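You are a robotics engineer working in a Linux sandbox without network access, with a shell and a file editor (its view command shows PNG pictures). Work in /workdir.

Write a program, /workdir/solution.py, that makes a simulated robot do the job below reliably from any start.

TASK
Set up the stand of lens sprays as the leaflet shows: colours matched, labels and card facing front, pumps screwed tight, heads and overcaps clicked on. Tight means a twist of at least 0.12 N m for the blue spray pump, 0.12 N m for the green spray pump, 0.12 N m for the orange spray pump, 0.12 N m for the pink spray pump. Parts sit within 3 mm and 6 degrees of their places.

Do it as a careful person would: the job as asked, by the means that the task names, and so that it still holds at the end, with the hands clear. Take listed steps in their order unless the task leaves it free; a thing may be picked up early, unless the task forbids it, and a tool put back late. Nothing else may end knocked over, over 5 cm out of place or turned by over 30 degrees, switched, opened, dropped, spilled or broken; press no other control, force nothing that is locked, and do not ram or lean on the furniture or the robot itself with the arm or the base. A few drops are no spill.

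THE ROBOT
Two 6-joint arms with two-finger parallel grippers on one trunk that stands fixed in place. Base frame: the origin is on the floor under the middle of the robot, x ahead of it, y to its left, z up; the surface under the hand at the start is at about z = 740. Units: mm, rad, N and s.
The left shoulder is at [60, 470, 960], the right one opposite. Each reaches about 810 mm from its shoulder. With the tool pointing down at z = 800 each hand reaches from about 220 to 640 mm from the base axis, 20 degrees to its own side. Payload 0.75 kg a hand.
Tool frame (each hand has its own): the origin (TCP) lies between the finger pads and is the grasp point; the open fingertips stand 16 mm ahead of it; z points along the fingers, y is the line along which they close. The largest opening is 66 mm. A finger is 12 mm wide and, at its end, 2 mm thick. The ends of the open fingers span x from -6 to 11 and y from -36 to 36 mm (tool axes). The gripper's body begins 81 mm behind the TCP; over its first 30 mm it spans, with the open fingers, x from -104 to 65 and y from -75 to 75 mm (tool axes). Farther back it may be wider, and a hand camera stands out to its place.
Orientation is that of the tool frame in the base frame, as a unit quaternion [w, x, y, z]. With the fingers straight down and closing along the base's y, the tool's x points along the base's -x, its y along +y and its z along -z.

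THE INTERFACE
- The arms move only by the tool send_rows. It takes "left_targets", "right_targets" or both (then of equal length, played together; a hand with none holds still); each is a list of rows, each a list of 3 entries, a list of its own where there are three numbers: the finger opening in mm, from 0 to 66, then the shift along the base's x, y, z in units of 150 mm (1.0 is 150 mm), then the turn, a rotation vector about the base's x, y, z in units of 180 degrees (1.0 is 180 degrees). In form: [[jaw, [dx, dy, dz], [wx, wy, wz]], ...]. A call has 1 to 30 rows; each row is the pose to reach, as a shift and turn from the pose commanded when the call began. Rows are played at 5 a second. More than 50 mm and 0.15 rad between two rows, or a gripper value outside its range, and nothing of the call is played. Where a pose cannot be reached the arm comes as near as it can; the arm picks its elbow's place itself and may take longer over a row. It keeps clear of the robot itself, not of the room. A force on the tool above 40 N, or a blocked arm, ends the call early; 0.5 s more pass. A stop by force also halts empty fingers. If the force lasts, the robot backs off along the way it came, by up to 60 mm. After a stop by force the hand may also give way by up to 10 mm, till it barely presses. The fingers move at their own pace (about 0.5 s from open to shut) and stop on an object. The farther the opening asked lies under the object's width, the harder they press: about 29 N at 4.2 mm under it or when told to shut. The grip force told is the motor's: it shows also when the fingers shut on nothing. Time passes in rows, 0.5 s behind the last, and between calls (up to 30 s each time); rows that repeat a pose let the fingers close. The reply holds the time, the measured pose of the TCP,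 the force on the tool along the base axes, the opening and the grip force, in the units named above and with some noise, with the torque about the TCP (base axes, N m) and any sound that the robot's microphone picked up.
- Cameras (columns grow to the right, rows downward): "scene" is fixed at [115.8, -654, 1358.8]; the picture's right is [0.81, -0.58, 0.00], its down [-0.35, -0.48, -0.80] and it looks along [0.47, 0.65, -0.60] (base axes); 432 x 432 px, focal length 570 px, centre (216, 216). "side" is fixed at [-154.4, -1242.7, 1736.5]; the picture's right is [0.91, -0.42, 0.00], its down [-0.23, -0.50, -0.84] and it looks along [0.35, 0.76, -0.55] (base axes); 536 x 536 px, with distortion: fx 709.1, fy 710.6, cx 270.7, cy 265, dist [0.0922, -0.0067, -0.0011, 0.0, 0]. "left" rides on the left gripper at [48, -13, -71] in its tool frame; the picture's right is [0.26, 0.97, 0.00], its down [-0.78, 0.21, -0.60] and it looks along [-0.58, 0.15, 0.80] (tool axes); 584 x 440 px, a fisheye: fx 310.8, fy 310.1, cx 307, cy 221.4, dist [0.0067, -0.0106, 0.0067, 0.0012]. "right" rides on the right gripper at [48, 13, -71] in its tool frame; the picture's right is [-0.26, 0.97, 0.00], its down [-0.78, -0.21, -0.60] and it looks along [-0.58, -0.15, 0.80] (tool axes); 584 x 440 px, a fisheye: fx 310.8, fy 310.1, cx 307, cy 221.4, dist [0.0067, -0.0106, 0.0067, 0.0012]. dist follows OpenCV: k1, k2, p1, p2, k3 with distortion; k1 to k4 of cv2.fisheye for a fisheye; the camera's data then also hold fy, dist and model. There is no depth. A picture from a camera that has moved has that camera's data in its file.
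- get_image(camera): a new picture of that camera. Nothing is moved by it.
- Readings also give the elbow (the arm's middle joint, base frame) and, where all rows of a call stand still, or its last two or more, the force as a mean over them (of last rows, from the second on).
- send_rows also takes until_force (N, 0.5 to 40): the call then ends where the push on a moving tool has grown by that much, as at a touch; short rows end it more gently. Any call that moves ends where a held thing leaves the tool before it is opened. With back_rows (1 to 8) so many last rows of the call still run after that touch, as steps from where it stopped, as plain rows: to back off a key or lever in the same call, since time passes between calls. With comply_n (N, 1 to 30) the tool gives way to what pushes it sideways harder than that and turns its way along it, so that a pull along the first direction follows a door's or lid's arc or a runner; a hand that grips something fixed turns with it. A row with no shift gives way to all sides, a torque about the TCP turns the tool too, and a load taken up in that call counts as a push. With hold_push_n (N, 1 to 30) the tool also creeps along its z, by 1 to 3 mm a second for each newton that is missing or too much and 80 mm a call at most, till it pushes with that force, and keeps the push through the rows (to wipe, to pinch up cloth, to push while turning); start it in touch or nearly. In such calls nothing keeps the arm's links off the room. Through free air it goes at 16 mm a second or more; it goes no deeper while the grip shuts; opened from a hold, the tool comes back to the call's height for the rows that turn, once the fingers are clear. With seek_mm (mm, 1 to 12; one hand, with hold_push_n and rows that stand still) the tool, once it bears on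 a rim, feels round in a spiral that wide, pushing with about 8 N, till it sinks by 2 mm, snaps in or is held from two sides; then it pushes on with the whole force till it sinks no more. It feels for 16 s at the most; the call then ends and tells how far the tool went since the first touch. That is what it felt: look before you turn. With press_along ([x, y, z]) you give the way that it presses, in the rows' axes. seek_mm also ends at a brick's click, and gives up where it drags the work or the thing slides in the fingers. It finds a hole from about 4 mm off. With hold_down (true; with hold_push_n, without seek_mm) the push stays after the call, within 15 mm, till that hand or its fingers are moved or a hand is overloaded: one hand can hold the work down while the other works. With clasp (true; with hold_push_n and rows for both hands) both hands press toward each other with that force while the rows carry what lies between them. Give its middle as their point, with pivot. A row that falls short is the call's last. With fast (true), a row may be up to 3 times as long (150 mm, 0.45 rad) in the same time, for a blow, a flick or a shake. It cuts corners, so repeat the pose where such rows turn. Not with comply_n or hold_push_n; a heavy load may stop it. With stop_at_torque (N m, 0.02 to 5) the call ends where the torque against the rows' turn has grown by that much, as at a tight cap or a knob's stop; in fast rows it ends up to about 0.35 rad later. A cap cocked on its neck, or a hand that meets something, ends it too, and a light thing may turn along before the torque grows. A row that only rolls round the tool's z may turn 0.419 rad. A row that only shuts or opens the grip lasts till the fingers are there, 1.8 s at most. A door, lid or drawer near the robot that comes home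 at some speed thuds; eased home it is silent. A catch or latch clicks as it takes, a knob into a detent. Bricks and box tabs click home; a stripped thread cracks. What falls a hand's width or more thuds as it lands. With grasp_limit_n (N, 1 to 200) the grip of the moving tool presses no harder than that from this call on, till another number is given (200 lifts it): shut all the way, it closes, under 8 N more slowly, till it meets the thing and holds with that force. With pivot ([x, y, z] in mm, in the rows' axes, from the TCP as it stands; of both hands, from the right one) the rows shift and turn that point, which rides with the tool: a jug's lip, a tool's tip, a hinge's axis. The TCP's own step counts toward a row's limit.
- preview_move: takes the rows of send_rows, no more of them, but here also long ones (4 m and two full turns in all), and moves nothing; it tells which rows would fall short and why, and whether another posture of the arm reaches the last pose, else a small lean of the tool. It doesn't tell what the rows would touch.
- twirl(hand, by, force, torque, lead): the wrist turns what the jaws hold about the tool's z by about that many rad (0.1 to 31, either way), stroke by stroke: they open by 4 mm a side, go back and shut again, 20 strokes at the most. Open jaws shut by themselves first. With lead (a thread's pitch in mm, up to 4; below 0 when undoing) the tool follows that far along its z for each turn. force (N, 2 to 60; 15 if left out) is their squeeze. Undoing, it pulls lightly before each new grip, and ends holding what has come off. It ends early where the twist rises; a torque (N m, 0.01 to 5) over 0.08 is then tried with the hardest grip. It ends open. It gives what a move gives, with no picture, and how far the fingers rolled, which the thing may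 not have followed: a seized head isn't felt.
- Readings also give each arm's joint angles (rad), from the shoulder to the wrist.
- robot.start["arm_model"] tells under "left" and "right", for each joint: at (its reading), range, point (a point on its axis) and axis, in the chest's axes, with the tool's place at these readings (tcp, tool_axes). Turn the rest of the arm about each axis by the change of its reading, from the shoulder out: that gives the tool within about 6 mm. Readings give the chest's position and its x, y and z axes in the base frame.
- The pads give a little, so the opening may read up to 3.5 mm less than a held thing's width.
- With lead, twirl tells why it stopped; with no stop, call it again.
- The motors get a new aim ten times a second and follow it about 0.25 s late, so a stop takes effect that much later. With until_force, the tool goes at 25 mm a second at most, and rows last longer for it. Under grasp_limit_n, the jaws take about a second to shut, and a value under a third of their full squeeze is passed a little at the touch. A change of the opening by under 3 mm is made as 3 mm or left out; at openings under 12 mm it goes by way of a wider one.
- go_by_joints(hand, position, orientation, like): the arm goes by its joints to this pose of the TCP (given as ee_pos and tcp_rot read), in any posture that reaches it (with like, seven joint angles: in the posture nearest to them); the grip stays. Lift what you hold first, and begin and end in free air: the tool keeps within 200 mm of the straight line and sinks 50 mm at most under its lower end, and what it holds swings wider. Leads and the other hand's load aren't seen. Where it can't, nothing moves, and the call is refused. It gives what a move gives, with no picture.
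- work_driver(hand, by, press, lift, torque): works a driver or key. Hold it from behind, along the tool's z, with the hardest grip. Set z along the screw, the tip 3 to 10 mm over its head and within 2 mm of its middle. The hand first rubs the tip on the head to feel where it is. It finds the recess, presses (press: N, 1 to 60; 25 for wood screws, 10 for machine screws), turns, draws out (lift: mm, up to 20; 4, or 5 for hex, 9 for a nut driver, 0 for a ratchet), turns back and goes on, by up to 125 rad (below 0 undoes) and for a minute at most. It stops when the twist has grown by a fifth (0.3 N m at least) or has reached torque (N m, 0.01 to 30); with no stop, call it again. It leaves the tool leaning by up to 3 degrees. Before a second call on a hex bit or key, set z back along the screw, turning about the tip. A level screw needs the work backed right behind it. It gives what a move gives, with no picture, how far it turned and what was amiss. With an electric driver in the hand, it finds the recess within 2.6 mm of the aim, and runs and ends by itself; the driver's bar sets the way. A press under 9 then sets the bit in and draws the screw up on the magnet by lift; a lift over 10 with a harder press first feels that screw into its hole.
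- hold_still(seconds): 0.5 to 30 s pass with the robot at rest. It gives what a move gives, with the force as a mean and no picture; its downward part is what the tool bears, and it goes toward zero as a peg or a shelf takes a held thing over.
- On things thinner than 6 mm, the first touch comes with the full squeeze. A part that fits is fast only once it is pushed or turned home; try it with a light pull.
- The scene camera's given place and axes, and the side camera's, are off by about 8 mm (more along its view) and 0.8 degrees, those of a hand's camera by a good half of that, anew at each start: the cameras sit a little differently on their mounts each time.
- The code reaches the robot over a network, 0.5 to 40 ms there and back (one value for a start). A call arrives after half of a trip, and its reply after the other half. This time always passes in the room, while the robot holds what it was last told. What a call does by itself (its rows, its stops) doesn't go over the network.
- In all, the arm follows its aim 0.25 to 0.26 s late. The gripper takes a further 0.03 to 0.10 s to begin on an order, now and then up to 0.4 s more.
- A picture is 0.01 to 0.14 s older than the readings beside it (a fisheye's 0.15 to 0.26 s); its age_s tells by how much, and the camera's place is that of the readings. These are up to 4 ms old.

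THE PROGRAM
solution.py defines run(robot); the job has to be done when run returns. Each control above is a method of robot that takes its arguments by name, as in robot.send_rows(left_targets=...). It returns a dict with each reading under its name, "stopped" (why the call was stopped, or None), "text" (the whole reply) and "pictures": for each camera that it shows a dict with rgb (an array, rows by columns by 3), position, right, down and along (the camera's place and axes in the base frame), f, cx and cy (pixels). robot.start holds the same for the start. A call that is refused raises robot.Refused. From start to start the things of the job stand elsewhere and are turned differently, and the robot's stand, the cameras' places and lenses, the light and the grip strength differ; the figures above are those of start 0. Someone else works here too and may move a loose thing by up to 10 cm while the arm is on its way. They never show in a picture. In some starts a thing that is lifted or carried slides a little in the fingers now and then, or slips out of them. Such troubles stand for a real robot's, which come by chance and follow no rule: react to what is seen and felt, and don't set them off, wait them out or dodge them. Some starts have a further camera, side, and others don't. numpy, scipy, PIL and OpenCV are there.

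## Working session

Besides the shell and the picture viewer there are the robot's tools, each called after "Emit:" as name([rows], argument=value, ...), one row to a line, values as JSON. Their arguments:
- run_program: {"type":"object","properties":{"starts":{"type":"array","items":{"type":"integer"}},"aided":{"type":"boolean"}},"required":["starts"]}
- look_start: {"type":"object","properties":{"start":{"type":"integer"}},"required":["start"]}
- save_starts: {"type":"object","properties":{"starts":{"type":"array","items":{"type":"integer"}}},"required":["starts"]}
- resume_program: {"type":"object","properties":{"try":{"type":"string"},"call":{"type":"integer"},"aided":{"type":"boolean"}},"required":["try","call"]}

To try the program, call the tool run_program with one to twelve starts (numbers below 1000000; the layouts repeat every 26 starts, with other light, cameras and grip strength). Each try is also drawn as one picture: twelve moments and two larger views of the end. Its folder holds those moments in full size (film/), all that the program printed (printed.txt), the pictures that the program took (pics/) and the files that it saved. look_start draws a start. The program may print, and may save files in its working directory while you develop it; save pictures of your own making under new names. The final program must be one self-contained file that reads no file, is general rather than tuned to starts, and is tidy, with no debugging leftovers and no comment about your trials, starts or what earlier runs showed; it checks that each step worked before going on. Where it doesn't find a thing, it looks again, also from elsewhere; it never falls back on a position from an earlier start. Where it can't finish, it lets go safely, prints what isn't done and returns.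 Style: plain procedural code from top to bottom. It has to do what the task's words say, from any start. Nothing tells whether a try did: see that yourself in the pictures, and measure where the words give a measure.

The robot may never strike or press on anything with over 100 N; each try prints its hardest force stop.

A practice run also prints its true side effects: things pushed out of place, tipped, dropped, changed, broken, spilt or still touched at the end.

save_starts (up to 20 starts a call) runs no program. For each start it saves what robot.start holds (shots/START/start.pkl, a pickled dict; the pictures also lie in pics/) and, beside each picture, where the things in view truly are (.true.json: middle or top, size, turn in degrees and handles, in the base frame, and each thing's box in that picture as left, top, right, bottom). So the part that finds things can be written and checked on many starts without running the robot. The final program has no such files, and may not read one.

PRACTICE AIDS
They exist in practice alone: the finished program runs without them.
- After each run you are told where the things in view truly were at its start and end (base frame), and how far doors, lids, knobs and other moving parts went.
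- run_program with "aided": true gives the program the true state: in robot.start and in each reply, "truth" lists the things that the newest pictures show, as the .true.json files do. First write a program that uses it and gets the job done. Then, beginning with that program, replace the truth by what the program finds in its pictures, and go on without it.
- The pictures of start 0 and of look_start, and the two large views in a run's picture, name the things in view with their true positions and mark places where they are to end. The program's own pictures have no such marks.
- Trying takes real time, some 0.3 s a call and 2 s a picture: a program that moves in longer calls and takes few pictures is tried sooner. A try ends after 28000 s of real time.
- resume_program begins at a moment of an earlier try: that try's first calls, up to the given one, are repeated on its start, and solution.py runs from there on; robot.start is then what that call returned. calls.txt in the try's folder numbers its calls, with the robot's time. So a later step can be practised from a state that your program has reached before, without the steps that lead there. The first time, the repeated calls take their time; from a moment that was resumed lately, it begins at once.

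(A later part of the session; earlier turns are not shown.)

```bash
cd /workdir && cat src/c_cam.py src/d_shape.py src/e_see.py
```

```text
# ---------------------------------------------------------------- cameras

def make_view(hand, picture, reading):
    """A hand camera's picture together with the arm's readings at that moment."""
    q, tool = read_arm(hand, reading)
    left, _, right = np.linalg.svd(np.array([picture["right"], picture["down"], picture["along"]]).T)
    view = {"hand": hand, "rgb": np.asarray(picture["rgb"], np.uint8), "q": q,
            "slip": tool[:3, 3] - forward(hand, q)[:3, 3],
            "mount": inverse(tool) @ pose(picture["position"], left @ right),
            "focal": np.array([picture["f"], picture["fy"]]),
            "middle": np.array([picture["cx"], picture["cy"]]), "dist": np.asarray(picture["dist"]),
            "hands": {h: (tool_pose(h, reading), reading[h + "_grip_width"]) for h in HANDS}}
    place_view(view, STATE["offset"][hand], STATE["mount"][hand])
    return view


def camera_pose(view, offset, mount):
    tool = moved(forward(view["hand"], view["q"] + offset), view["slip"])
    return tool, tool @ pose(view["mount"][:3, 3] + mount[:3], spin(mount[3:]) @ view["mount"][:3, :3])


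def place_view(view, offset, mount):
    tool, view["eye"] = camera_pose(view, offset, mount)
    view["hands"][view["hand"]] = (tool, view["hands"][view["hand"]][1])


def look(hand):
    picture = call("get_image", camera=hand)["pictures"][hand]
    return make_view(hand, picture, STATE["reading"])


def bent_angle(view, angle):
    k = view["dist"]
    return 1 + angle ** 2 * (k[0] + angle ** 2 * (k[1] + angle ** 2 * (k[2] + angle ** 2 * k[3])))


def project(view, points):
    """Pixels of points of the base frame."""
    local = (points - view["eye"][:3, 3]) @ view["eye"][:3, :3]
    angle = np.minimum(np.arctan2(norm(local[..., :2]), local[..., 2]), 1.5)
    return view["middle"] + view["focal"] * unit(local[..., :2]) * (angle * bent_angle(view, angle))[..., None]


def local_rays(view, pixels):
    flat = (np.asarray(pixels, float) - view["middle"]) / view["focal"]
    angle = norm(flat)
    for _ in range(5):
        angle = norm(flat) / bent_angle(view, angle)
    return np.concatenate([unit(flat) * np.sin(angle)[..., None], np.cos(angle)[..., None]], -1)


def rays(view, pixels):
    return local_rays(view, pixels) @ view["eye"][:3, :3].T


def in_picture(view, pixels, margin=2):
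    rows, columns = view["rgb"].shape[:2]
    return ((pixels >= margin) & (pixels <= (columns - 1 - margin, rows - 1 - margin))).all(-1) & (
        norm((pixels - view["middle"]) / view["focal"]) < 1.05)


def sample(image, pixels):
    """Interpolated values of an image at pixels."""
    flat = np.asarray(pixels, np.float32).reshape(-1, 2)
    padded = np.resize(flat, (len(flat) // 1000 + 1, 1000, 2))
    values = cv2.remap(image, padded, None, cv2.INTER_LINEAR)
    return values.reshape((-1,) + image.shape[2:])[:len(flat)].reshape(np.shape(pixels)[:-1] + image.shape[2:])


# ---------------------------------------------------------------- self-calibration
# The readings are off by an angle at each joint, and each camera sits a little askew.
# Both are found by bundle adjustment over picture features seen from many postures.

def feature_tracks(views):
    """For features seen in three pictures or more: picture number, feature number and ray."""
    sift = cv2.SIFT_create(nfeatures=1200, contrastThreshold=0.015)
    pixels, marks = [], []
    for view in views:
        points, described = sift.detectAndCompute(cv2.cvtColor(view["rgb"], cv2.COLOR_RGB2GRAY), None)
        pixels.append(np.array([point.pt for point in points]) - 0.25)
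        marks.append(np.sqrt(described / described.sum(1, keepdims=True)))
    first = np.cumsum([0] + [len(p) for p in pixels])
    world = [rays(view, p) for view, p in zip(views, pixels)]
    links = []
    for i in range(len(views)):
        for j in range(i):
            gap = np.sqrt(np.maximum(2 - 2 * marks[i] @ marks[j].T, 0))
            b, two = gap.argmin(1), np.partition(gap, 1, axis=1)
            a = np.nonzero((two[:, 0] < 0.72 * two[:, 1]) & (gap.argmin(0)[b] == np.arange(len(b))))[0]
            b = b[a]
            base = unit(views[i]["eye"][:3, 3] - views[j]["eye"][:3, 3])
            across = np.abs((unit(np.cross(base, world[i][a])) * world[j][b]).sum(1))
            keep = (across < 0.1) & (norm(pixels[i][a] - pixels[j][b]) > 4)
            if keep.sum() >= 10:
                links.append(np.c_[a + first[i], b + first[j]][keep])
    if not links:
        raise Failed("the pictures have too little in common to calibrate the arms")
    links = np.vstack(links)
    graph = sparse.coo_matrix((np.ones(len(links)), links.T), shape=(first[-1],) * 2)
    track = connected_components(graph, directed=False)[1]
    shot = np.repeat(np.arange(len(views)), np.diff(first))
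    counts = np.zeros((track.max() + 1, len(views)), int)
    np.add.at(counts, (track, shot), 1)
    keep = ((counts.sum(1) >= 3) & (counts.max(1) == 1))[track]
    seen = np.vstack([local_rays(view, p) for view, p in zip(views, pixels)])
    return shot[keep], np.unique(track[keep], return_inverse=True)[1], seen[keep]


def calibrate(views):
    """Finds joint offsets and camera mounts; returns the features' places in the base frame."""
    shot, track, seen = feature_tracks(views)
    count, total = len(views), track.max() + 1
    spread = np.r_[np.tile([.015, .008, .008, .04, .025, .03, .25, .25, .25, .002, .002, .003], 2),
                   np.tile([.25, .25, .25, .0008, .0008, .0008], count)]
    unknown = np.zeros(len(spread))

    def eye(number, values):
        own = values[12 * HANDS.index(views[number]["hand"]):][:12]
        frame = camera_pose(views[number], own[:6], STATE["mount"][views[number]["hand"]] + own[6:])[1]
        wobble = values[24 + 6 * number:][:6]
        return pose(frame[:3, 3] + wobble[:3], spin(wobble[3:]) @ frame[:3, :3])

    for step in range(22):
        eyes = np.array([eye(i, unknown) for i in range(count)])
        chain = np.zeros((6 * count, len(unknown)))
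        chain[:, 24:] = np.eye(6 * count)
        for i in range(count):
            for k in 12 * HANDS.index(views[i]["hand"]) + np.arange(12):
                nudged = eye(i, unknown + 1e-5 * (np.arange(len(unknown)) == k))
                chain[6 * i:6 * i + 6, k] = np.r_[nudged[:3, 3] - eyes[i, :3, 3],
                                                  rotvec(nudged[:3, :3] @ eyes[i, :3, :3].T)] / 1e-5
        origin, ray = eyes[shot, :3, 3], np.einsum("nij,nj->ni", eyes[shot, :3, :3], seen)
        across = np.eye(3) - ray[:, :, None] * ray[:, None]
        scale, weight = max(0.05 * 0.75 ** step, 0.0015), np.ones(len(shot))
        for _ in range(4):
            hold, pull = np.zeros((total, 3, 3)) + 1e-12 * np.eye(3), np.zeros((total, 3))
            np.add.at(hold, track, across * weight[:, None, None])
            np.add.at(pull, track, np.einsum("nij,nj->ni", across, origin) * weight[:, None])
            points = np.linalg.solve(hold, pull[..., None])[..., 0]
            far, miss = norm(points[track] - origin), unit(points[track] - origin) - ray
            trust = (far > 80) / (1 + (norm(miss) / scale) ** 2) ** 2
            weight = trust / (far + 1) ** 2 + 1e-12
        root = np.sqrt(trust)[:, None, None] / max(scale, 0.002)
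        by_point = across / (far[:, None, None] + 1) * root
        by_eye = np.concatenate([-by_point, -np.cross(ray[:, None], np.eye(3)) * root], 2)
        lines = np.arange(len(shot) + 1)
        of_eye = sparse.bsr_matrix((by_eye, shot, lines), shape=(3 * len(shot), 6 * count)).tocsr()
        of_point = sparse.bsr_matrix((by_point, track, lines), shape=(3 * len(shot), 3 * total)).tocsr()
        blocks = np.zeros((total, 3, 3)) + 1e-6 * np.eye(3)
        np.add.at(blocks, track, by_point.swapaxes(1, 2) @ by_point)
        loose = sparse.bsr_matrix((np.linalg.inv(blocks), np.arange(total), np.arange(total + 1))).tocsr()
        mixed, error = of_eye.T @ of_point, (miss * root[:, 0]).ravel()
        normal = chain.T @ (of_eye.T @ of_eye - mixed @ loose @ mixed.T).toarray() @ chain
        slope = chain.T @ (of_eye.T @ error - mixed @ (loose @ (of_point.T @ error)))
        unknown -= np.linalg.solve(normal + np.diag(spread ** -2.0), slope + unknown / spread ** 2)
    good = norm(miss) < 0.004
    for number, hand in enumerate(HANDS):
        if good[np.array([view["hand"] == hand for view in views])[shot]].sum() < 200:
            raise Failed(f"the {hand} arm could not be calibrated")
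    eyes = [eye(number, unknown) for number in range(count)]
    for number, hand in enumerate(HANDS):
        STATE["offset"][hand] = unknown[12 * number:][:6]
        STATE["mount"][hand] = STATE["mount"][hand] + unknown[12 * number + 6:][:6]
    for view, frame in zip(views, eyes):
        place_view(view, STATE["offset"][view["hand"]], STATE["mount"][view["hand"]])
        view["eye"] = frame
    return points[np.bincount(track, good) >= 3]


# ---------------------------------------------------------------- shapes
# A thing is a dict with its kind, its colour and its pose: in the base frame, or in the tool
# frame of the hand that holds it. Its own z points up and its front faces its own -x.

COLOURS = ("blue", "green", "orange", "pink")
FIXED = ("mat", "stand", "holder", "fixtures")
POCKETS = {colour: np.array([-14.5, 90 - 60 * k, 10]) for k, colour in enumerate(COLOURS)}
SEATS = {"pump": 62 * UP, "head": 23 * UP, "cap": 14.9 * UP}
SLOT, GROOVE = np.array([30.5, 0, 10]), np.array([120.0, 160, 0])


def solid(corners, paint=None, rounding=0.0):
    """A convex solid: corners, face planes, and points on its edges with both faces' normals."""
    corners = np.asarray(corners, float)
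    hull, edges = ConvexHull(corners), []
    normals = hull.equations[:, :3]
    for face, neighbours in enumerate(hull.neighbors):
        for k, other in enumerate(neighbours):
            if other > face and normals[face] @ normals[other] < 0.9999:
                a, b = corners[np.delete(hull.simplices[face], k)]
                count = int(np.ceil(norm(b - a) ** 0.75 / 1.6))
                edges += [[a + (b - a) * (i + 0.5) / count, unit(b - a), normals[face], normals[other]]
                          for i in range(count)]
    middle = (corners.min(0) + corners.max(0)) / 2
    return {"corners": corners, "planes": np.unique(hull.equations.round(4), axis=0), "paint": paint, "rounding": rounding,
            "edges": np.array(edges), "middle": middle, "radius": norm(corners - middle).max()}


def block(half_x, half_y, low, high, corner=0.0, paint=None, rounding=0.0, at=(0, 0)):
    """An upright prism with rounded corners: one radius, or one for each corner."""
    angles = (np.arange(24) + 0.5) * 15 * DEG
    ring, corner = np.c_[np.cos(angles), np.sin(angles)], np.repeat(np.broadcast_to(corner, 4), 6)[:, None]
    ring = np.sign(ring) * ((half_x, half_y) - corner) + ring * corner * 1.004 + at
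    return solid([[x, y, z] for x, y in np.unique(ring, axis=0) for z in (low, high)], paint, rounding)


def rod(radius, low, high, paint=None, rounding=0.0):
    return block(radius, radius, low, high, radius, paint, rounding)


def finger(side, stations):
    return solid([[x, PAD[1] + side * y, z] for z, x0, x1, y0, y1 in stations for x in (x0, x1) for y in (y0, y1)])


PAD, FINGERTIP = np.array([2.7, 0.7, 0]), np.array([7.6, 0.7, 16])
FINGER = np.array([[16, -2.1, 7.6, 0, 2.65], [-20, -14.9, 15.1, 3.55, 17.4], [-36, -22, 18.5, 5, 24],
                   [-47, -27, 26, 6, 28], [-80, -24, 22, 7, 28]])
SHAPES = {
    "bottle": [block(16.7, 16.7, 0, 62, 3.8, "own"), rod(8.2, 58, 74, "own")],
    "pump": [rod(12.55, 0, 14.8, "own", 1.6), rod(8.95, 10, 20.1, "own", 1.8), rod(1.95, 20.1, 29.9, "white", 1.7),
             rod(1.5, -50, 3, "white")],
    "head": [block(6.65, 6.65, 0, 14.1, (3.2, 3.2, 6.65, 6.65), "own"),
             solid(rod(2.15, 6.4, 6.8)["corners"] @ turn(1, np.pi / 2) + 9.5 * UP, "white")],
    "cap": [rod(11, 0, 26.8, "own")],
    "card": [block(1.5, 110, 0, 170)] + [block(0.1, 24.4, 24, 117.3, 0, colour, at=(-1.6, 53.75 * (1.5 - k)))
                                         for k, colour in enumerate(COLOURS)],
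    "stand": [block(44.8, 134.9, 0, 30, 6, "dark"), block(1.9, 110.5, 28.4, 28.5, 0, "shade", at=SLOT[:2])] + [
        block(17.4, 17.4, 28.4, 28.5, 0, "shade", at=place[:2]) for place in POCKETS.values()],
    "holder": [block(14.8, 122, 0, 18, at=GROOVE[:2]), block(1.85, 110.3, 17.9, 18, 0, "shade", at=GROOVE[:2])],
    "fixtures": [block(20, 120, 0, 56, at=(117, -168)), block(30, 400, -10, 290, at=(185, -335)),
                 block(170, 150, -10, 60, at=(-25, -480)), block(20, 900, -10, 600, at=(305, 0))],
    "mat": [block(171, 295, -9, 0, at=(-24, 0)), block(600, 900, -30, -9)],
}
FINGERS = {side: [finger(side, FINGER[:3]), finger(side, FINGER[2:])] for side in (-1, 1)}


def the(kind, colour=None):
    if (kind, colour) not in STATE["things"]:
        raise Failed(f"the {colour} {kind} is not found")
    return STATE["things"][kind, colour]


def place_of(thing, view=None):
    """A thing's pose in the base frame, now or when a picture was taken."""
    if not thing.get("hand"):
        return thing["pose"]
    return (view["hands"][thing["hand"]][0] if view else tool_pose(thing["hand"])) @ thing["pose"]


def riders(base):
    """The things that sit on a base, and those that sit on them."""
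    seated = [thing for thing in STATE["things"].values() if thing.get("base") is base]
    return seated + [top for thing in seated for top in riders(thing)]


def put(thing, frame):
    """Gives a thing a new pose; its riders go along."""
    change = frame @ inverse(thing["pose"])
    for rider in riders(thing):
        rider["pose"] = change @ rider["pose"]
    thing["pose"] = frame


def seat_on(thing, base, seat):
    """Has a thing sit on a base, at a pose in the base's frame."""
    put(thing, base["pose"] @ seat)
    thing.update(base=base, seat=seat)


def paint_of(thing, part):
    return thing["colour"] if part["paint"] == "own" else part["paint"]


def crossing(part, frame, eye, points, grow):
    """Where lines from an eye (0) through points (1) enter a solid; infinite if they miss it."""
    back = inverse(frame)
    start, way = apply(back, eye), (points - eye) @ back[:3, :3].T
    if norm(np.cross(part["middle"] - start, unit(way))).min() > part["radius"] + grow:
        return np.full(len(points), np.inf)
    gap, speed = part["planes"] @ np.append(start, 1) - grow, way @ part["planes"][:, :3].T + 1e-9
    enter = np.where(speed < 0, -gap / speed, 0).max(1)
    return np.where(enter < np.where(speed > 0, -gap / speed, np.inf).min(1), enter, np.inf)


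def among(item, items):
    return any(item is other for other in items)


def in_sight(view, points, things=(), part=None, paint=None):
    """Which points neither fingers nor things hide; the given things, or this part of them, don't count.

    With a paint, things of that paint also hide the points that lie before them.
    """
    eye, clear = view["eye"][:3, 3], np.ones(len(points), bool)
    if not len(points):
        return clear
    reached = 1 - 1.5 / norm(points - eye)
    for tool, jaw in view["hands"].values():
        for side, pieces in FINGERS.items():
            for piece in pieces:
                clear &= crossing(piece, tool @ pose((0, side * jaw / 2, 0)), eye, points, 1.0) > 1
    for other in STATE["things"].values():
        for piece in SHAPES[other["kind"]] if other["kind"] != "mat" else ():
            if piece["paint"] == "shade":
                continue
            if not among(other, things) or (part is not None and piece is not part):
                alike = paint is not None and paint_of(other, piece) == paint
                enter = crossing(piece, place_of(other, view), eye, points, 3.0 if alike else 0.4)
                clear &= np.isinf(enter) if alike else enter > reached
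    return clear
# ---------------------------------------------------------------- measuring things in pictures

HUES = {"blue": (222, 32, 0.35), "green": (125, 48, 0.3), "orange": (22, 13, 0.68), "pink": (335, 30, 0.33)}


def ramp(values, middle, width):
    return np.clip((values - middle) / width + 0.5, 0, 1)


def likeness(rgb, paint):
    """How much colours look like a paint, from 0 to 1."""
    hsv = cv2.cvtColor(np.float32(rgb).reshape(-1, 1, 3) / 255, cv2.COLOR_RGB2HSV).reshape(np.shape(rgb))
    hue, strength, light = np.moveaxis(hsv, -1, 0)
    if paint == "dark":
        return ramp(-light, -0.45, 0.2) * ramp(rgb[..., 2] + 14.0 - 0.85 * rgb[..., 0], 0, 14)
    if paint == "shade":
        return -2 * np.log(light + 0.05)
    if paint == "white":
        return ramp(-strength, -0.3, 0.25)
    middle, spread, least = HUES[paint]
    return ramp(spread - np.abs(wrap((hue - middle) * DEG)) / DEG, 0, 8) * ramp(strength, least, 0.14) * ramp(light, 0.1, 0.06)


def outline(view, thing, part, frame):
    """A part's outline as far as it shows: points in the thing's frame, pixels, outward directions."""
    points, along, first, second = np.moveaxis(part["edges"], 1, 0)
    to_eye = apply(inverse(frame), view["eye"][:3, 3]) - points
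    rim = (first * to_eye).sum(1) * (second * to_eye).sum(1) < 0
    points, along, outward = points[rim], along[rim], unit(first + second)[rim]
    across = unit(np.cross(along, to_eye[rim]))
    across *= np.sign((across * outward).sum(1))[:, None]
    points = points + part["rounding"] * (outward[:, 2:] > 0) * (across - outward / (outward * first[rim]).sum(1)[:, None])
    pixels, ahead, outside = (project(view, apply(frame, p)) for p in (points, points + along, points + across))
    normals = unit((ahead - pixels)[:, ::-1] * (1, -1))
    normals *= np.sign((normals * (outside - pixels)).sum(1))[:, None]
    keep = in_picture(view, pixels, 6)
    keep[keep] = in_sight(view, apply(frame, points[keep]), [thing], None if part["paint"] == "shade" else part)
    return points[keep], pixels[keep], normals[keep]


def find_edges(view, pixels, normals, paint, reach):
    """The three likeliest edges along each normal: how many pixels out they lie, and their worth."""
    steps = np.arange(-reach - 4, reach + 4.5)
    spots = pixels[:, None] + steps[:, None] * normals[:, None]
    line = np.mean([sample(view["rgb"], spots + aside * normals[:, None, ::-1] * (1, -1)) for aside in (-1.2, 0, 1.2)], 0)
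    windows = np.lib.stride_tricks.sliding_window_view(line, 7, axis=1)
    step = norm(windows @ np.array([0, 0.35, 0.65, 0, -0.65, -0.35, 0]))
    worth = step ** 2 / (step ** 2 + (0.1 * norm(windows.mean(-1)) + 6) ** 2)
    drop = 0 if paint is None else np.lib.stride_tricks.sliding_window_view(
        likeness(line, paint), 7, axis=1) @ np.array([1, 1, 1, 0, -1, -1, -1]) / 3
    before, peak, after = step[:, :-2], step[:, 1:-1], step[:, 2:]
    worth = (worth * np.clip(0.45 + 0.55 * drop, 0, 1))[:, 1:-1] * (peak >= before) * (peak > after)
    shifts = steps[4:-4] + np.clip(0.5 * (before - after) / np.minimum(before - 2 * peak + after, -1e-3), -0.5, 0.5)
    best = np.argsort(-worth, axis=1)[:, :3]
    return np.take_along_axis(shifts, best, 1), np.take_along_axis(worth, best, 1)


def match_edges(slopes, shifts, worths, spread, guesses, widths):
    """The unknowns that put most outline points on an edge, and the worth of each point's edge."""
    for width in widths:
        misses = shifts - (guesses @ slopes.T)[..., None]
        pulls = worths * np.exp(-0.5 * (misses / width[:, None]) ** 2)
        chosen = pulls.argmax(2)[..., None]
        pull, miss = (np.take_along_axis(values, chosen, 2)[..., 0] for values in (pulls, misses))
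        weighted = slopes.T * (0.6 * pull / width ** 2)[:, None]
        merit = 0.6 * pull.sum(1) - 0.5 * ((guesses / spread) ** 2).sum(1)
        guesses = guesses + np.linalg.solve(weighted @ slopes + np.diag(spread ** -2.0), (
            (weighted * miss[:, None]).sum(2) - guesses / spread ** 2)[..., None])[..., 0]
    return guesses[merit.argmax()], pull[merit.argmax()]


def fit(thing, views, spread, reach=8.0, swivel=0.0):
    """Moves a thing with its riders till their outlines lie on the pictures' edges; returns how well they do.

    spread: how far the pose may be off along and about each axis; swivel: and about the thing's
    own z; reach: how far to look, in mm.
    """
    if not views:
        return 0.0
    begin, middle = thing["pose"], SHAPES[thing["kind"]][0]["middle"]
    parts = [(member, part, inverse(begin) @ member["pose"])
             for member in [thing] + riders(thing) for part in SHAPES[member["kind"]]]
    sizes = np.array([view["focal"][0] / norm(apply(place_of(thing, view), middle) - view["eye"][:3, 3]) for view in views])
    play_of = [0.1 if view["hand"] == thing.get("hand") or len(views) == 1 else 0.35 for view in views]
    spread = np.maximum(np.r_[spread, swivel, 0.15, np.repeat(play_of, 3)], 1e-6)
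    unknown, chance = np.zeros(len(spread)), np.random.default_rng(0)
    for span in (reach, max(reach / 3, 1.5), 1.5):
        lines = [(np.zeros((0, len(spread))), np.zeros((0, 3)), np.zeros((0, 3)), np.zeros(0))]
        for number, view in enumerate(views):
            own = slice(8 + 3 * number, 11 + 3 * number)
            frame = moved(place_of(thing, view), unknown[own])
            carrier = (frame @ inverse(thing["pose"]))[:3, :3]
            for member, part, seat in parts:
                points, pixels, normals = outline(view, member, part, frame @ seat)
                if len(points) < 3:
                    continue
                shifts, worths = find_edges(view, pixels, normals, paint_of(member, part),
                                            int(np.clip(span * sizes[number], 3, 45)))
                points, slope = apply(seat, points), np.zeros((len(points), len(spread)))
                slope[:, own] = np.stack([((project(view, apply(frame, points) + 0.1 * axis) - pixels) * normals).sum(1) * 10
                                          for axis in np.eye(3)], 1)
                slope[:, :3] = slope[:, own] @ carrier
                slope[:, 3:6] = np.cross((points - middle) @ thing["pose"][:3, :3].T, slope[:, :3])
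                slope[:, 6] = slope[:, 3:6] @ thing["pose"][:3, 2]
                shifts, slope[:, 7] = shifts + (slope @ unknown)[:, None], 1
                lines.append((slope, shifts, worths, np.full(len(points), sizes[number])))
        slopes, shifts, worths, scales = (np.concatenate(column) for column in zip(*lines))
        count = int(np.clip(12000 / (len(slopes) + 1), 2, 60)) if span == reach else 1
        guesses = np.tile(unknown, (count, 1))
        guesses[1:, :7] += chance.normal(size=(count - 1, 7)) * spread[:7]
        widths = [np.maximum(scales * span * share, 0.8) for share in (0.3, 0.3, 0.2, 0.12, 0.07, 0.04, 0.04, 0.04)]
        unknown, pull = match_edges(slopes, shifts, worths, spread, guesses, widths)
        rot = spin(unknown[3:6]) @ begin[:3, :3] @ turn(2, unknown[6])
        put(thing, pose(apply(begin, middle) + unknown[:3] - rot @ middle, rot))
    return pull.sum() / max(len(pull), 15)


def find_mount(hand, views):
    """Finds how a camera sits on its hand from the edges of the open fingers."""
    view = dict(views[0], rgb=np.percentile([v["rgb"] for v in views], 75, axis=0).astype(np.uint8))
    (tip, back, front, _, thick), (root, far_back, far_front, far_inner, far_outer) = FINGER[:2]
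    lines = [((back, 0, tip), (far_back, far_inner, root), 14), ((front, thick, tip), (far_front, far_outer, root), 14),
             ((back, 0, tip), (front, 0, tip), 5)]
    points = np.vstack([np.linspace(a, b, count + 2)[1:-1] for a, b, count in lines])
    along = np.vstack([np.tile(unit(np.subtract(b, a)), (count, 1)) for a, b, count in lines])
    points = points + (0, view["hands"][hand][1] / 2, 0)
    points, along = np.vstack([points, points * (1, -1, 1)]) + (0, PAD[1], 0), np.vstack([along, along * (1, -1, 1)])

    def seen(mount, where):
        view["eye"] = pose(view["mount"][:3, 3] + mount[:3], spin(mount[3:6]) @ view["mount"][:3, :3])
        return project(view, where)

    mount, spread = np.zeros(7), np.array([4, 4, 6, 0.008, 0.008, 0.008, 0.2])
    for reach in (40, 25, 12, 6, 3):
        pixels = seen(mount, points)
        normals = unit((seen(mount, points + along) - pixels)[:, ::-1] * (1, -1))
        inside = np.repeat(pixels.reshape(2, -1, 2).mean(1), len(points) // 2, 0)
        normals *= np.sign(((pixels - inside) * normals).sum(1))[:, None]
        shift, worth = (values[:, 0] for values in find_edges(view, pixels, normals, "dark", reach))
        found = worth > 0.6
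        slopes = np.stack([((seen(mount + step, points) - pixels) * normals).sum(1) * 1e4
                           for step in np.eye(7) * 1e-4], 1)[found] + np.eye(7)[6]
        misses = shift[found] + slopes[:, :6] @ mount[:6]
        for _ in range(5):
            weight = 6 / (1 + ((misses - slopes @ mount) / (reach / 3)) ** 2)
            mount = np.linalg.solve((slopes.T * weight) @ slopes + np.diag(spread ** -2.0), (slopes.T * weight) @ misses)
    if (np.abs(misses - slopes @ mount) < 1).sum() < 45:
        raise Failed(f"the fingers are not found in the {hand} camera's pictures")
    STATE["mount"][hand], STATE["lens"][hand] = mount[:6], view
```

```bash
cd /workdir && cat src/f_plan.py src/g_grasp.py
```

```text
# ---------------------------------------------------------------- keeping clear

def hand_balls(hand, jaw):
    """Points with radii that fill a hand, in its tool frame."""
    balls = []
    for side in (-1, 1):
        for z in (16, 10, 3, -5, -13, -20, -28, -36):
            x0, x1, y0, y1 = (np.interp(-z, -FINGER[:, 0], FINGER[:, k]) for k in range(1, 5))
            balls += [[x, side * (jaw / 2 + y), z, 0] for x in (x0, (x0 + x1) / 2, x1) for y in (y0, y1)]
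        balls += [[x, side * (jaw / 2 + 17), z, 12] for x in (-15, 14) for z in (-48, -66)]
    balls += [[x, y, -95, 16] for x in (-14, 10) for y in np.linspace(-61, 61, 7)]
    balls += [[-4, 0, -125, 35], [-4, 0, -165, 36], [0, 0, -205, 42], [-78, 0, -120, 31], [-45, 0, -122, 16],
              [53, 13 * SIDE[hand], -77, 14], [36, 13 * SIDE[hand], -86, 9]]
    balls = np.array(balls, float)
    return balls + np.outer(0.03 * np.maximum(-balls[:, 2], 0), (0, 0, 0, 1)) + (0, PAD[1], 0, 0)


def arm_balls(hand, q):
    """Places along the forearm, for one or many sets of joint angles."""
    places = linkage(hand, q)[1]
    return places[..., 3:4, :] + np.linspace(0.18, 1, 6)[:, None] * (places[..., 2:3, :] - places[..., 3:4, :])


def outer_points(thing):
    """Points that cover a thing, in its own frame."""
    points = np.vstack([part["edges"][:, 0] for part in SHAPES[thing["kind"]]])
    return points[np.unique((points / 7).round(), axis=0, return_index=True)[1]]


def load_of(hand):
    return next((thing for thing in STATE["things"].values() if thing.get("hand") == hand), None)


def gaps(points, radii, skip=(), far=40.0):
    """The distance of balls from the nearest thing, up to a limit."""
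    gap = np.full(points.shape[:-1], far)
    flat, radii = points.reshape(-1, 3), np.broadcast_to(radii, gap.shape).ravel()
    for thing in STATE["things"].values():
        if among(thing, skip):
            continue
        frame, parts = place_of(thing), SHAPES[thing["kind"]]
        for part in parts[:1] if thing["kind"] in ("card", "stand", "holder") else parts:
            corners = apply(frame, part["corners"])
            near = np.nonzero(np.abs(flat[:, 2] - corners[:, 2].mean()) < np.ptp(corners[:, 2]) / 2 + far + radii)[0]
            near = near[(np.abs(flat[near] - corners.mean(0)).T < np.ptp(corners, axis=0)[:, None] / 2 + far + radii[near]).all(0)]
            planes = part["planes"] @ inverse(frame)
            depth = (flat[near] @ planes[:, :3].T + planes[:, 3]).max(1) - radii[near]
            gap.ravel()[near] = np.minimum(gap.ravel()[near], depth)
    return gap


def clearance(hand, tools, jaw=None, skip=(), loaded=True, alone=False):
    """How far the arm and its load stay from everything else, for many tool poses."""
    balls, load = hand_balls(hand, opening(hand) if jaw is None else jaw), load_of(hand)
    if load and loaded:
        balls = np.vstack([balls, np.pad(apply(load["pose"], outer_points(load)), ((0, 0), (0, 1)))])
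    points = np.concatenate([apply(tools, balls[:, :3]), arm_balls(hand, solve_joints(hand, tools))], 1)
    radii = np.r_[balls[:, 3], np.full(6, 42.0)]
    gap = gaps(points, radii, tuple(skip) + (load,))
    gap = np.minimum(gap, np.maximum(points[..., 0] - 185, points[..., 2] - 870) - radii).min(1)
    if not alone:
        other = OTHER[hand]
        coarse = np.array([[0, 0, -10, 25 + opening(other) / 4], [0, 0, -50, 35 + opening(other) / 4], [0, -45, -92, 42],
                           [0, 45, -92, 42], [45, 0, -80, 28], [-75, 0, -120, 38], [0, 0, -150, 45], [0, 0, -205, 45]])
        centres = np.vstack([apply(tool_pose(other), coarse[:, :3]), arm_balls(other, joints(other))])
        for centre, radius in zip(centres, np.r_[coarse[:, 3], np.full(6, 45.0)]):
            gap = np.minimum(gap, (norm(points - centre) - radii).min(1) - radius - 10)
    return gap


def ways_out(hand, q):
    """First steps from joint angles into the open: none, upward ones, and those that gain the most room."""
    tool, around = forward(hand, q), unit(lattice(*[[-1, 0, 1]] * 3))
    back = unit((shoulder(hand) - tool[:3, 3]) * (1, 1, 0))
    room = sum(clearance(hand, moved(tool, far * around)) for far in (20, 40, 70)) + 4 * around @ (UP + back)
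    room[joint_room(hand, moved(tool, 65 * around)) < 0] = -np.inf
    best, second = 65 * around[np.argsort(-room)[:2]]
    ways = [[45 * UP], [100 * UP + 10 * back], [170 * UP + 50 * back], [70 * UP + 120 * back],
            [best], [second], [best, best + 90 * UP + 50 * back]]
    return [[]] + [list(solve_joints(hand, moved(tool, way))) for way in ways if joint_room(hand, moved(tool, way)).min() > 0]


def route(hand, goal):
    """Joint angles of a clear way to a tool pose, or None."""
    begin, end = joints(hand), solve_joints(hand, goal)
    firsts, lasts = ways_out(hand, begin), ways_out(hand, end)
    ways = [first + last[::-1] + [end] for first in firsts for last in lasts]
    chance = np.random.default_rng(0)
    for _ in range(40):
        via = (begin + end) / 2 + chance.normal((0, -0.35, 0.2, 0, 0, 0), (0.3, 0.25, 0.3, 0.1, 0.4, 0.3))
        if joint_room(hand, forward(hand, via)) > 0:
            ways.append(firsts[chance.integers(len(firsts))] + [via] + lasts[chance.integers(len(lasts))][::-1] + [end])
    levers, narrow = np.array([600, 600, 450, 150, 200, 100]), None
    for way in sorted(ways, key=lambda way: norm(np.diff([begin] + way, axis=0) * levers).sum()):
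        path = np.vstack([[begin]] + [np.linspace(a, b, int(norm((b - a) * levers) / 14) + 2)[1:]
                                      for a, b in zip([begin] + way, way)])
        gap = clearance(hand, forward(hand, path))
        gone = np.r_[0, np.cumsum(norm(np.diff(path, axis=0) * levers))]
        wide, enough = ((gap + 2 >= np.minimum(np.minimum(gap[0] + growth * gone, gap[-1] + growth * (gone[-1] - gone)), room)).all()
                        for growth, room in ((0.1, 22), (0.02, 14)))
        if wide:
            return way
        narrow = narrow or (way if enough else None)
    return narrow


def travel(hand, goal, jaw=None, pace=34.0):
    way = route(hand, goal)
    if way is None:
        raise Failed(f"the {hand} arm finds no clear way")
    for q in way[:-1]:
        drive(hand, [q], pace=pace)
    drive(hand, way[-1:], jaw=jaw, pace=pace, rest=1)
    if STATE["known"][hand]:
        learn_bias(hand)
    else:
        resume(hand)


def park(hand):
    goal = pose((300, -430 * SIDE[hand], 1010), aimed(0, 75 * DEG))
    if load_of(hand):
        goal = pose((390, -340 * SIDE[hand], 1060), tool_pose(hand)[:3, :3])
    if norm(tool_pose(hand)[:3, 3] - goal[:3, 3]) > 30:
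        travel(hand, goal)


def watch(hand, points, things=(), earlier=(), toward=None, away=150, sinking=0.0):
    """A list of one picture of points on things from a new direction, or of none; the other hand keeps room for sinking."""
    headings, pitches, aways, slants = (grid.ravel() for grid in np.meshgrid(
        np.arange(-180, 180, 12) * DEG, np.arange(30, 116, 12) * DEG, (115, 150, 200, 270), (0.25, 0.45)))
    rots, middle, lens = aimed(headings, pitches), np.mean(points, 0), STATE["lens"][hand]
    sights = np.c_[-np.sin(slants), np.full(len(slants), -0.1 * SIDE[hand]), np.cos(slants)]
    tools = pose(middle - (rots @ (lens["mount"][:3, 3] + aways[:, None] * sights)[..., None])[..., 0], rots)
    eyes = tools @ lens["mount"]
    backs = unit(eyes[:, :3, 3] - middle)
    cost = 0.6 * norm((solve_joints(hand, tools) - joints(hand)) * (2, 2, 2, 0.6, 0.6, 0.4)) + np.abs(aways - away) / 35
    for view in earlier:
        cost += 20 * np.maximum(np.abs(backs @ unit(view["eye"][:3, 3] - middle)) - 0.45, 0) ** 2
    if toward is not None:
        cost += 8 * (1 - backs @ unit(np.asarray(toward, float)))
    order = np.argsort(cost)
    order = order[(joint_room(hand, tools[order]) > 0.06) & (tools[order, 2, 3] > MAT_TOP + 100)]
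    for part in np.array_split(order, len(order) // 150 + 1):
        part = part[clearance(hand, tools[part]) > 16]
        if len(part) and sinking:
            part = part[clearance(hand, moved(tools[part], sinking * UP)) > 10]
        for k in part:
            view = dict(lens, eye=eyes[k], hands={h: (tools[k] if h == hand else tool_pose(h), opening(h)) for h in HANDS})
            if in_picture(view, project(view, points), 25).all() and in_sight(view, points, things).all() and route(hand, tools[k]):
                travel(hand, tools[k])
                return [look(hand)]
    return []
# ---------------------------------------------------------------- choosing grasps
# A grasp is the tool's pose in the frame of the thing. Where no single grasp serves at both
# ends of a move, the thing is set down on the way and taken anew.

# height on the thing, depth between the fingers, width, step between headings, cost
HOLDS = {"bottle": [(50, 4, 33.5, 90, 0), (48, 18, 33.5, 90, 3), (23, 18, 33.5, 90, 5), (70.5, 10.5, 16.5, 15, 5)],
         "pump": [(9.5, 10, 25, 15, 0)],
         "head": [(10, 10.5, 13.8, 15, 0)],
         "cap": [(15, 9, 22, 15, 0)]}
# angles by which the fingers may stand askew to a thing that they cannot reach squarely
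ASKEW = {"bottle": (0, -7, 7, -14, 14, -21, 21, -28, 28, -35, 35, -40, 40), "card": (0, 4, 8, 11, 14, 17, 20)}
LIFT = {"bottle": 38, "pump": 72, "head": 22, "cap": 26, "card": 35}


def grasps_for(kind):
    """Grasps with the spots that they hold, their widths and their costs."""
    found = []
    if kind == "card":
        spots = [(y, 158, np.arange(30, 151, 10)) for y in (0, -60, 60)] + [
            (102, 158, np.arange(0, 61, 10)), (-102, 158, np.arange(120, 181, 10))]
        for y, z, pitches in spots:
            for pitch in pitches * DEG:
                for rot in aimed(-90 * DEG, pitch, np.array([0, np.pi])):
                    found.append((pose((0, y, z) - rot @ (PAD + (0, 0, 2)), rot), (0, y, z), 3, abs(y) / 15))
    for height, depth, width, step, cost in HOLDS.get(kind, ()):
        for heading in np.arange(0, 360, step) * DEG:
            for rot in aimed(heading, np.arange(-175, 181, 5 if step == 90 or heading % (np.pi / 2) < 0.01 else 10) * DEG):
                if width > 30 or kind != "bottle" or rot[2, 2] < 0:
                    blind = kind == "head" and rot[0, 0] > -0.55
                    found.append((pose(height * UP - rot @ (PAD + (0, 0, depth)), rot), height * UP, width, cost + 4 * blind))
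    return [np.array(column) for column in zip(*found)]


def backed_off(tools, share=1.0):
    """Where the open hand waits before it closes in on a grasp."""
    return moved(tools, share * (14 * UP - 30 * tools[..., :3, 2]))


def is_flipped(tools):
    """Whether the camera is above the fingers, where a held thing hides what is under it."""
    return tools[..., 2, 0] > 0.3


def posture_cost(hand, tools, kind):
    """How awkward tool poses are for taking or setting down; infinite where they can't be had."""
    steep = np.arcsin(np.clip(-tools[..., 2, 2], -1, 1)) / DEG
    fair = (np.abs(tools[..., 2, 1]) < 0.12) & (steep > (-5 if kind == "card" else 28))
    room = np.min([joint_room(hand, t) for t in (tools[fair], moved(tools[fair], LIFT[kind] * UP), backed_off(tools[fair]))], 0)
    cost = np.full(fair.shape, np.inf)
    straight = np.maximum(1 - (solve_joints(hand, tools[fair])[:, 2] - JOINT_LOW[2]) / 0.7, 0)
    cost[fair] = np.where(room > 0, 3 * np.maximum(1 - room / 0.3, 0) ** 2 + 4 * straight ** 2 + 10 * straight ** 6, np.inf)
    return cost + ((steep - 58) / (40 if kind == "card" else 18)) ** 2 + 3 * is_flipped(tools)


def crowding_cost(hand, tools, widths, thing, at_rest):
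    """The cost of coming near to other things on the way in and out of grasps."""
    cost = np.zeros(len(tools))
    for width in np.unique(widths):
        own = tools[widths == width]
        ways = np.concatenate([own, backed_off(own, 0.4), backed_off(own)])
        gap = clearance(hand, ways, min(width + (32 if at_rest is None else 12), 66), () if at_rest else (thing,), False,
                        not (at_rest and thing.get("hand")))
        gap = np.minimum(gap.reshape(3, -1).min(0), clearance(hand, moved(own, LIFT[thing["kind"]] * UP), width, (thing,), False, True))
        gap -= 4 * (thing["kind"] == "card")
        cost[widths == width] = np.where(gap > -2, 2 * np.maximum(1 - gap / 4, 0) + 30 * np.maximum(0.5 - gap, 0), np.inf)
    return cost


def resting(kind, place, rot):
    """The pose of a thing that rests, turned so, with its middle over a place."""
    parts = SHAPES[kind]
    low = min((part["corners"] @ rot.T)[:, 2].min() for part in parts)
    return pose(np.asarray(place) - (rot @ parts[0]["middle"]) * (1, 1, 0) - low * UP, rot)


def free_spots(thing, count=6):
    """Places on the mat with room around them."""
    grid = np.array([(x, y, 0) for x in np.arange(-160, 70, 15) for y in np.arange(-250, 251, 15)], float)
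    spots = apply(STATE["things"]["mat", None]["pose"], grid)
    room = gaps(spots + 12 * UP, 0, (thing, STATE["things"]["mat", None]), 90.0)
    merit, chosen = room - 0.12 * np.abs(spots[:, 1]) - 0.1 * np.abs(spots[:, 0] - 400), []
    merit[room < (45 if thing["kind"] == "bottle" else 28)] = -np.inf
    while len(chosen) < count and merit.max() > -np.inf:
        chosen.append(spots[merit.argmax()])
        merit[norm(spots - chosen[-1]) < 75] = -np.inf
    return chosen


def is_upright(thing):
    return place_of(thing)[2, 2] > 0.9


def turned(frame, step):
    """A pose turned about its own z in all steps of so many degrees."""
    return list(frame @ pose(rot=turn(2, np.arange(0, 360, step) * DEG)))


def way_stations(thing):
    """Poses in which a thing may be set down on the mat on its way."""
    kind, stations = thing["kind"], []
    rots = [] if kind == "pump" else [np.eye(3)]
    if kind == "pump" or not is_upright(thing):
        rots += list(turn(1, np.pi / 2) @ turn(2, np.arange(4) * np.pi / 2))
    for spot in free_spots(thing):
        stations += [resting(kind, spot, turn(2, yaw) @ rot) for rot in rots for yaw in np.arange(0, 360, 30) * DEG]
    return stations


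def plan_move(thing, goals, stations=(), hands=HANDS, makeshift=0.0):
    """The first leg of the best way to a goal; all goals but the first cost a makeshift's price on top."""
    kind, frame = thing["kind"], place_of(thing)
    sunk = (resting(kind, on_furniture(middle_of(thing)[None])[0], frame[:3, :3]) - frame)[2, 3]
    frame = moved(frame, sunk * (0 < sunk < 8) * UP)
    askew = np.array((0,) if thing.get("hand") else ASKEW.get(kind, (0,))) * DEG
    first, last = len(askew), len(askew) + len(goals)
    grasps, spots, widths, extra = grasps_for(kind)
    poses = np.array([frame] * first + list(goals) + list(stations))
    tools = poses[:, None] @ grasps
    tools[:first] = pose(apply(frame, spots), turn(2, askew)[:, None]) @ moved(tools[0], -apply(frame, spots))
    cost = np.hstack([posture_cost(hand, tools, kind) + extra / 2 + (0 if hand in hands and not load_of(hand) else np.inf) for hand in HANDS])
    cost[:first] += 36 * np.abs(askew)[:, None]
    cost[first:last] += 15 * np.tile(is_flipped(tools[first:last]), 2) * (kind in SEATS)
    checked = np.zeros(len(poses), bool)
    while True:
        onward = np.full(len(poses), np.inf)
        onward[first], onward[first + 1:last] = 0, makeshift
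        for _ in range(4):
            by_grasp = (cost + onward[:, None]).min(0)
            onward[last:] = (cost[last:] + by_grasp).min(1) + 7
        if not np.isfinite((cost[:first] + by_grasp).min()):
            return None
        rows, columns = [(cost[:first] + by_grasp).min(1).argmin()], []
        while not first <= rows[-1] < last:
            columns.append((cost[rows[-1]] + by_grasp).argmin())
            rows.append((cost[:, columns[-1]] + onward).argmin())
        if checked[rows].all():
            break
        for row in np.array(rows)[~checked[rows]]:
            checked[row] = True
            for hand, own in zip(HANDS, np.split(cost[row], 2)):
                fair = np.isfinite(own)
                own[fair] += crowding_cost(hand, tools[row, fair], widths[fair], thing, None if 0 < row < first else row == 0)
    number, k = divmod(columns[0], len(grasps))
    STATE["dbg"] = [(HANDS[c // len(grasps)], spots[c % len(grasps)][2], [(np.round(np.array([np.arctan2(t[1, 2], t[0, 2]), np.arcsin(-t[2, 2])]) / DEG).tolist(), "F" * int(t[2, 0] > .3), round(float(cost[r, c]), 1)) for r in rows[i:i + 2] for t in [tools[r, c % len(grasps)]]]) for i, c in enumerate(columns)], round(askew[rows[0]] / DEG)
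    return {"hand": HANDS[number], "grasp": grasps[k], "spot": spots[k], "width": widths[k], "askew": askew[rows[0]],
            "take": inverse(frame) @ tools[rows[0], k], "goal": poses[rows[1]], "last": rows[1] < last}
```

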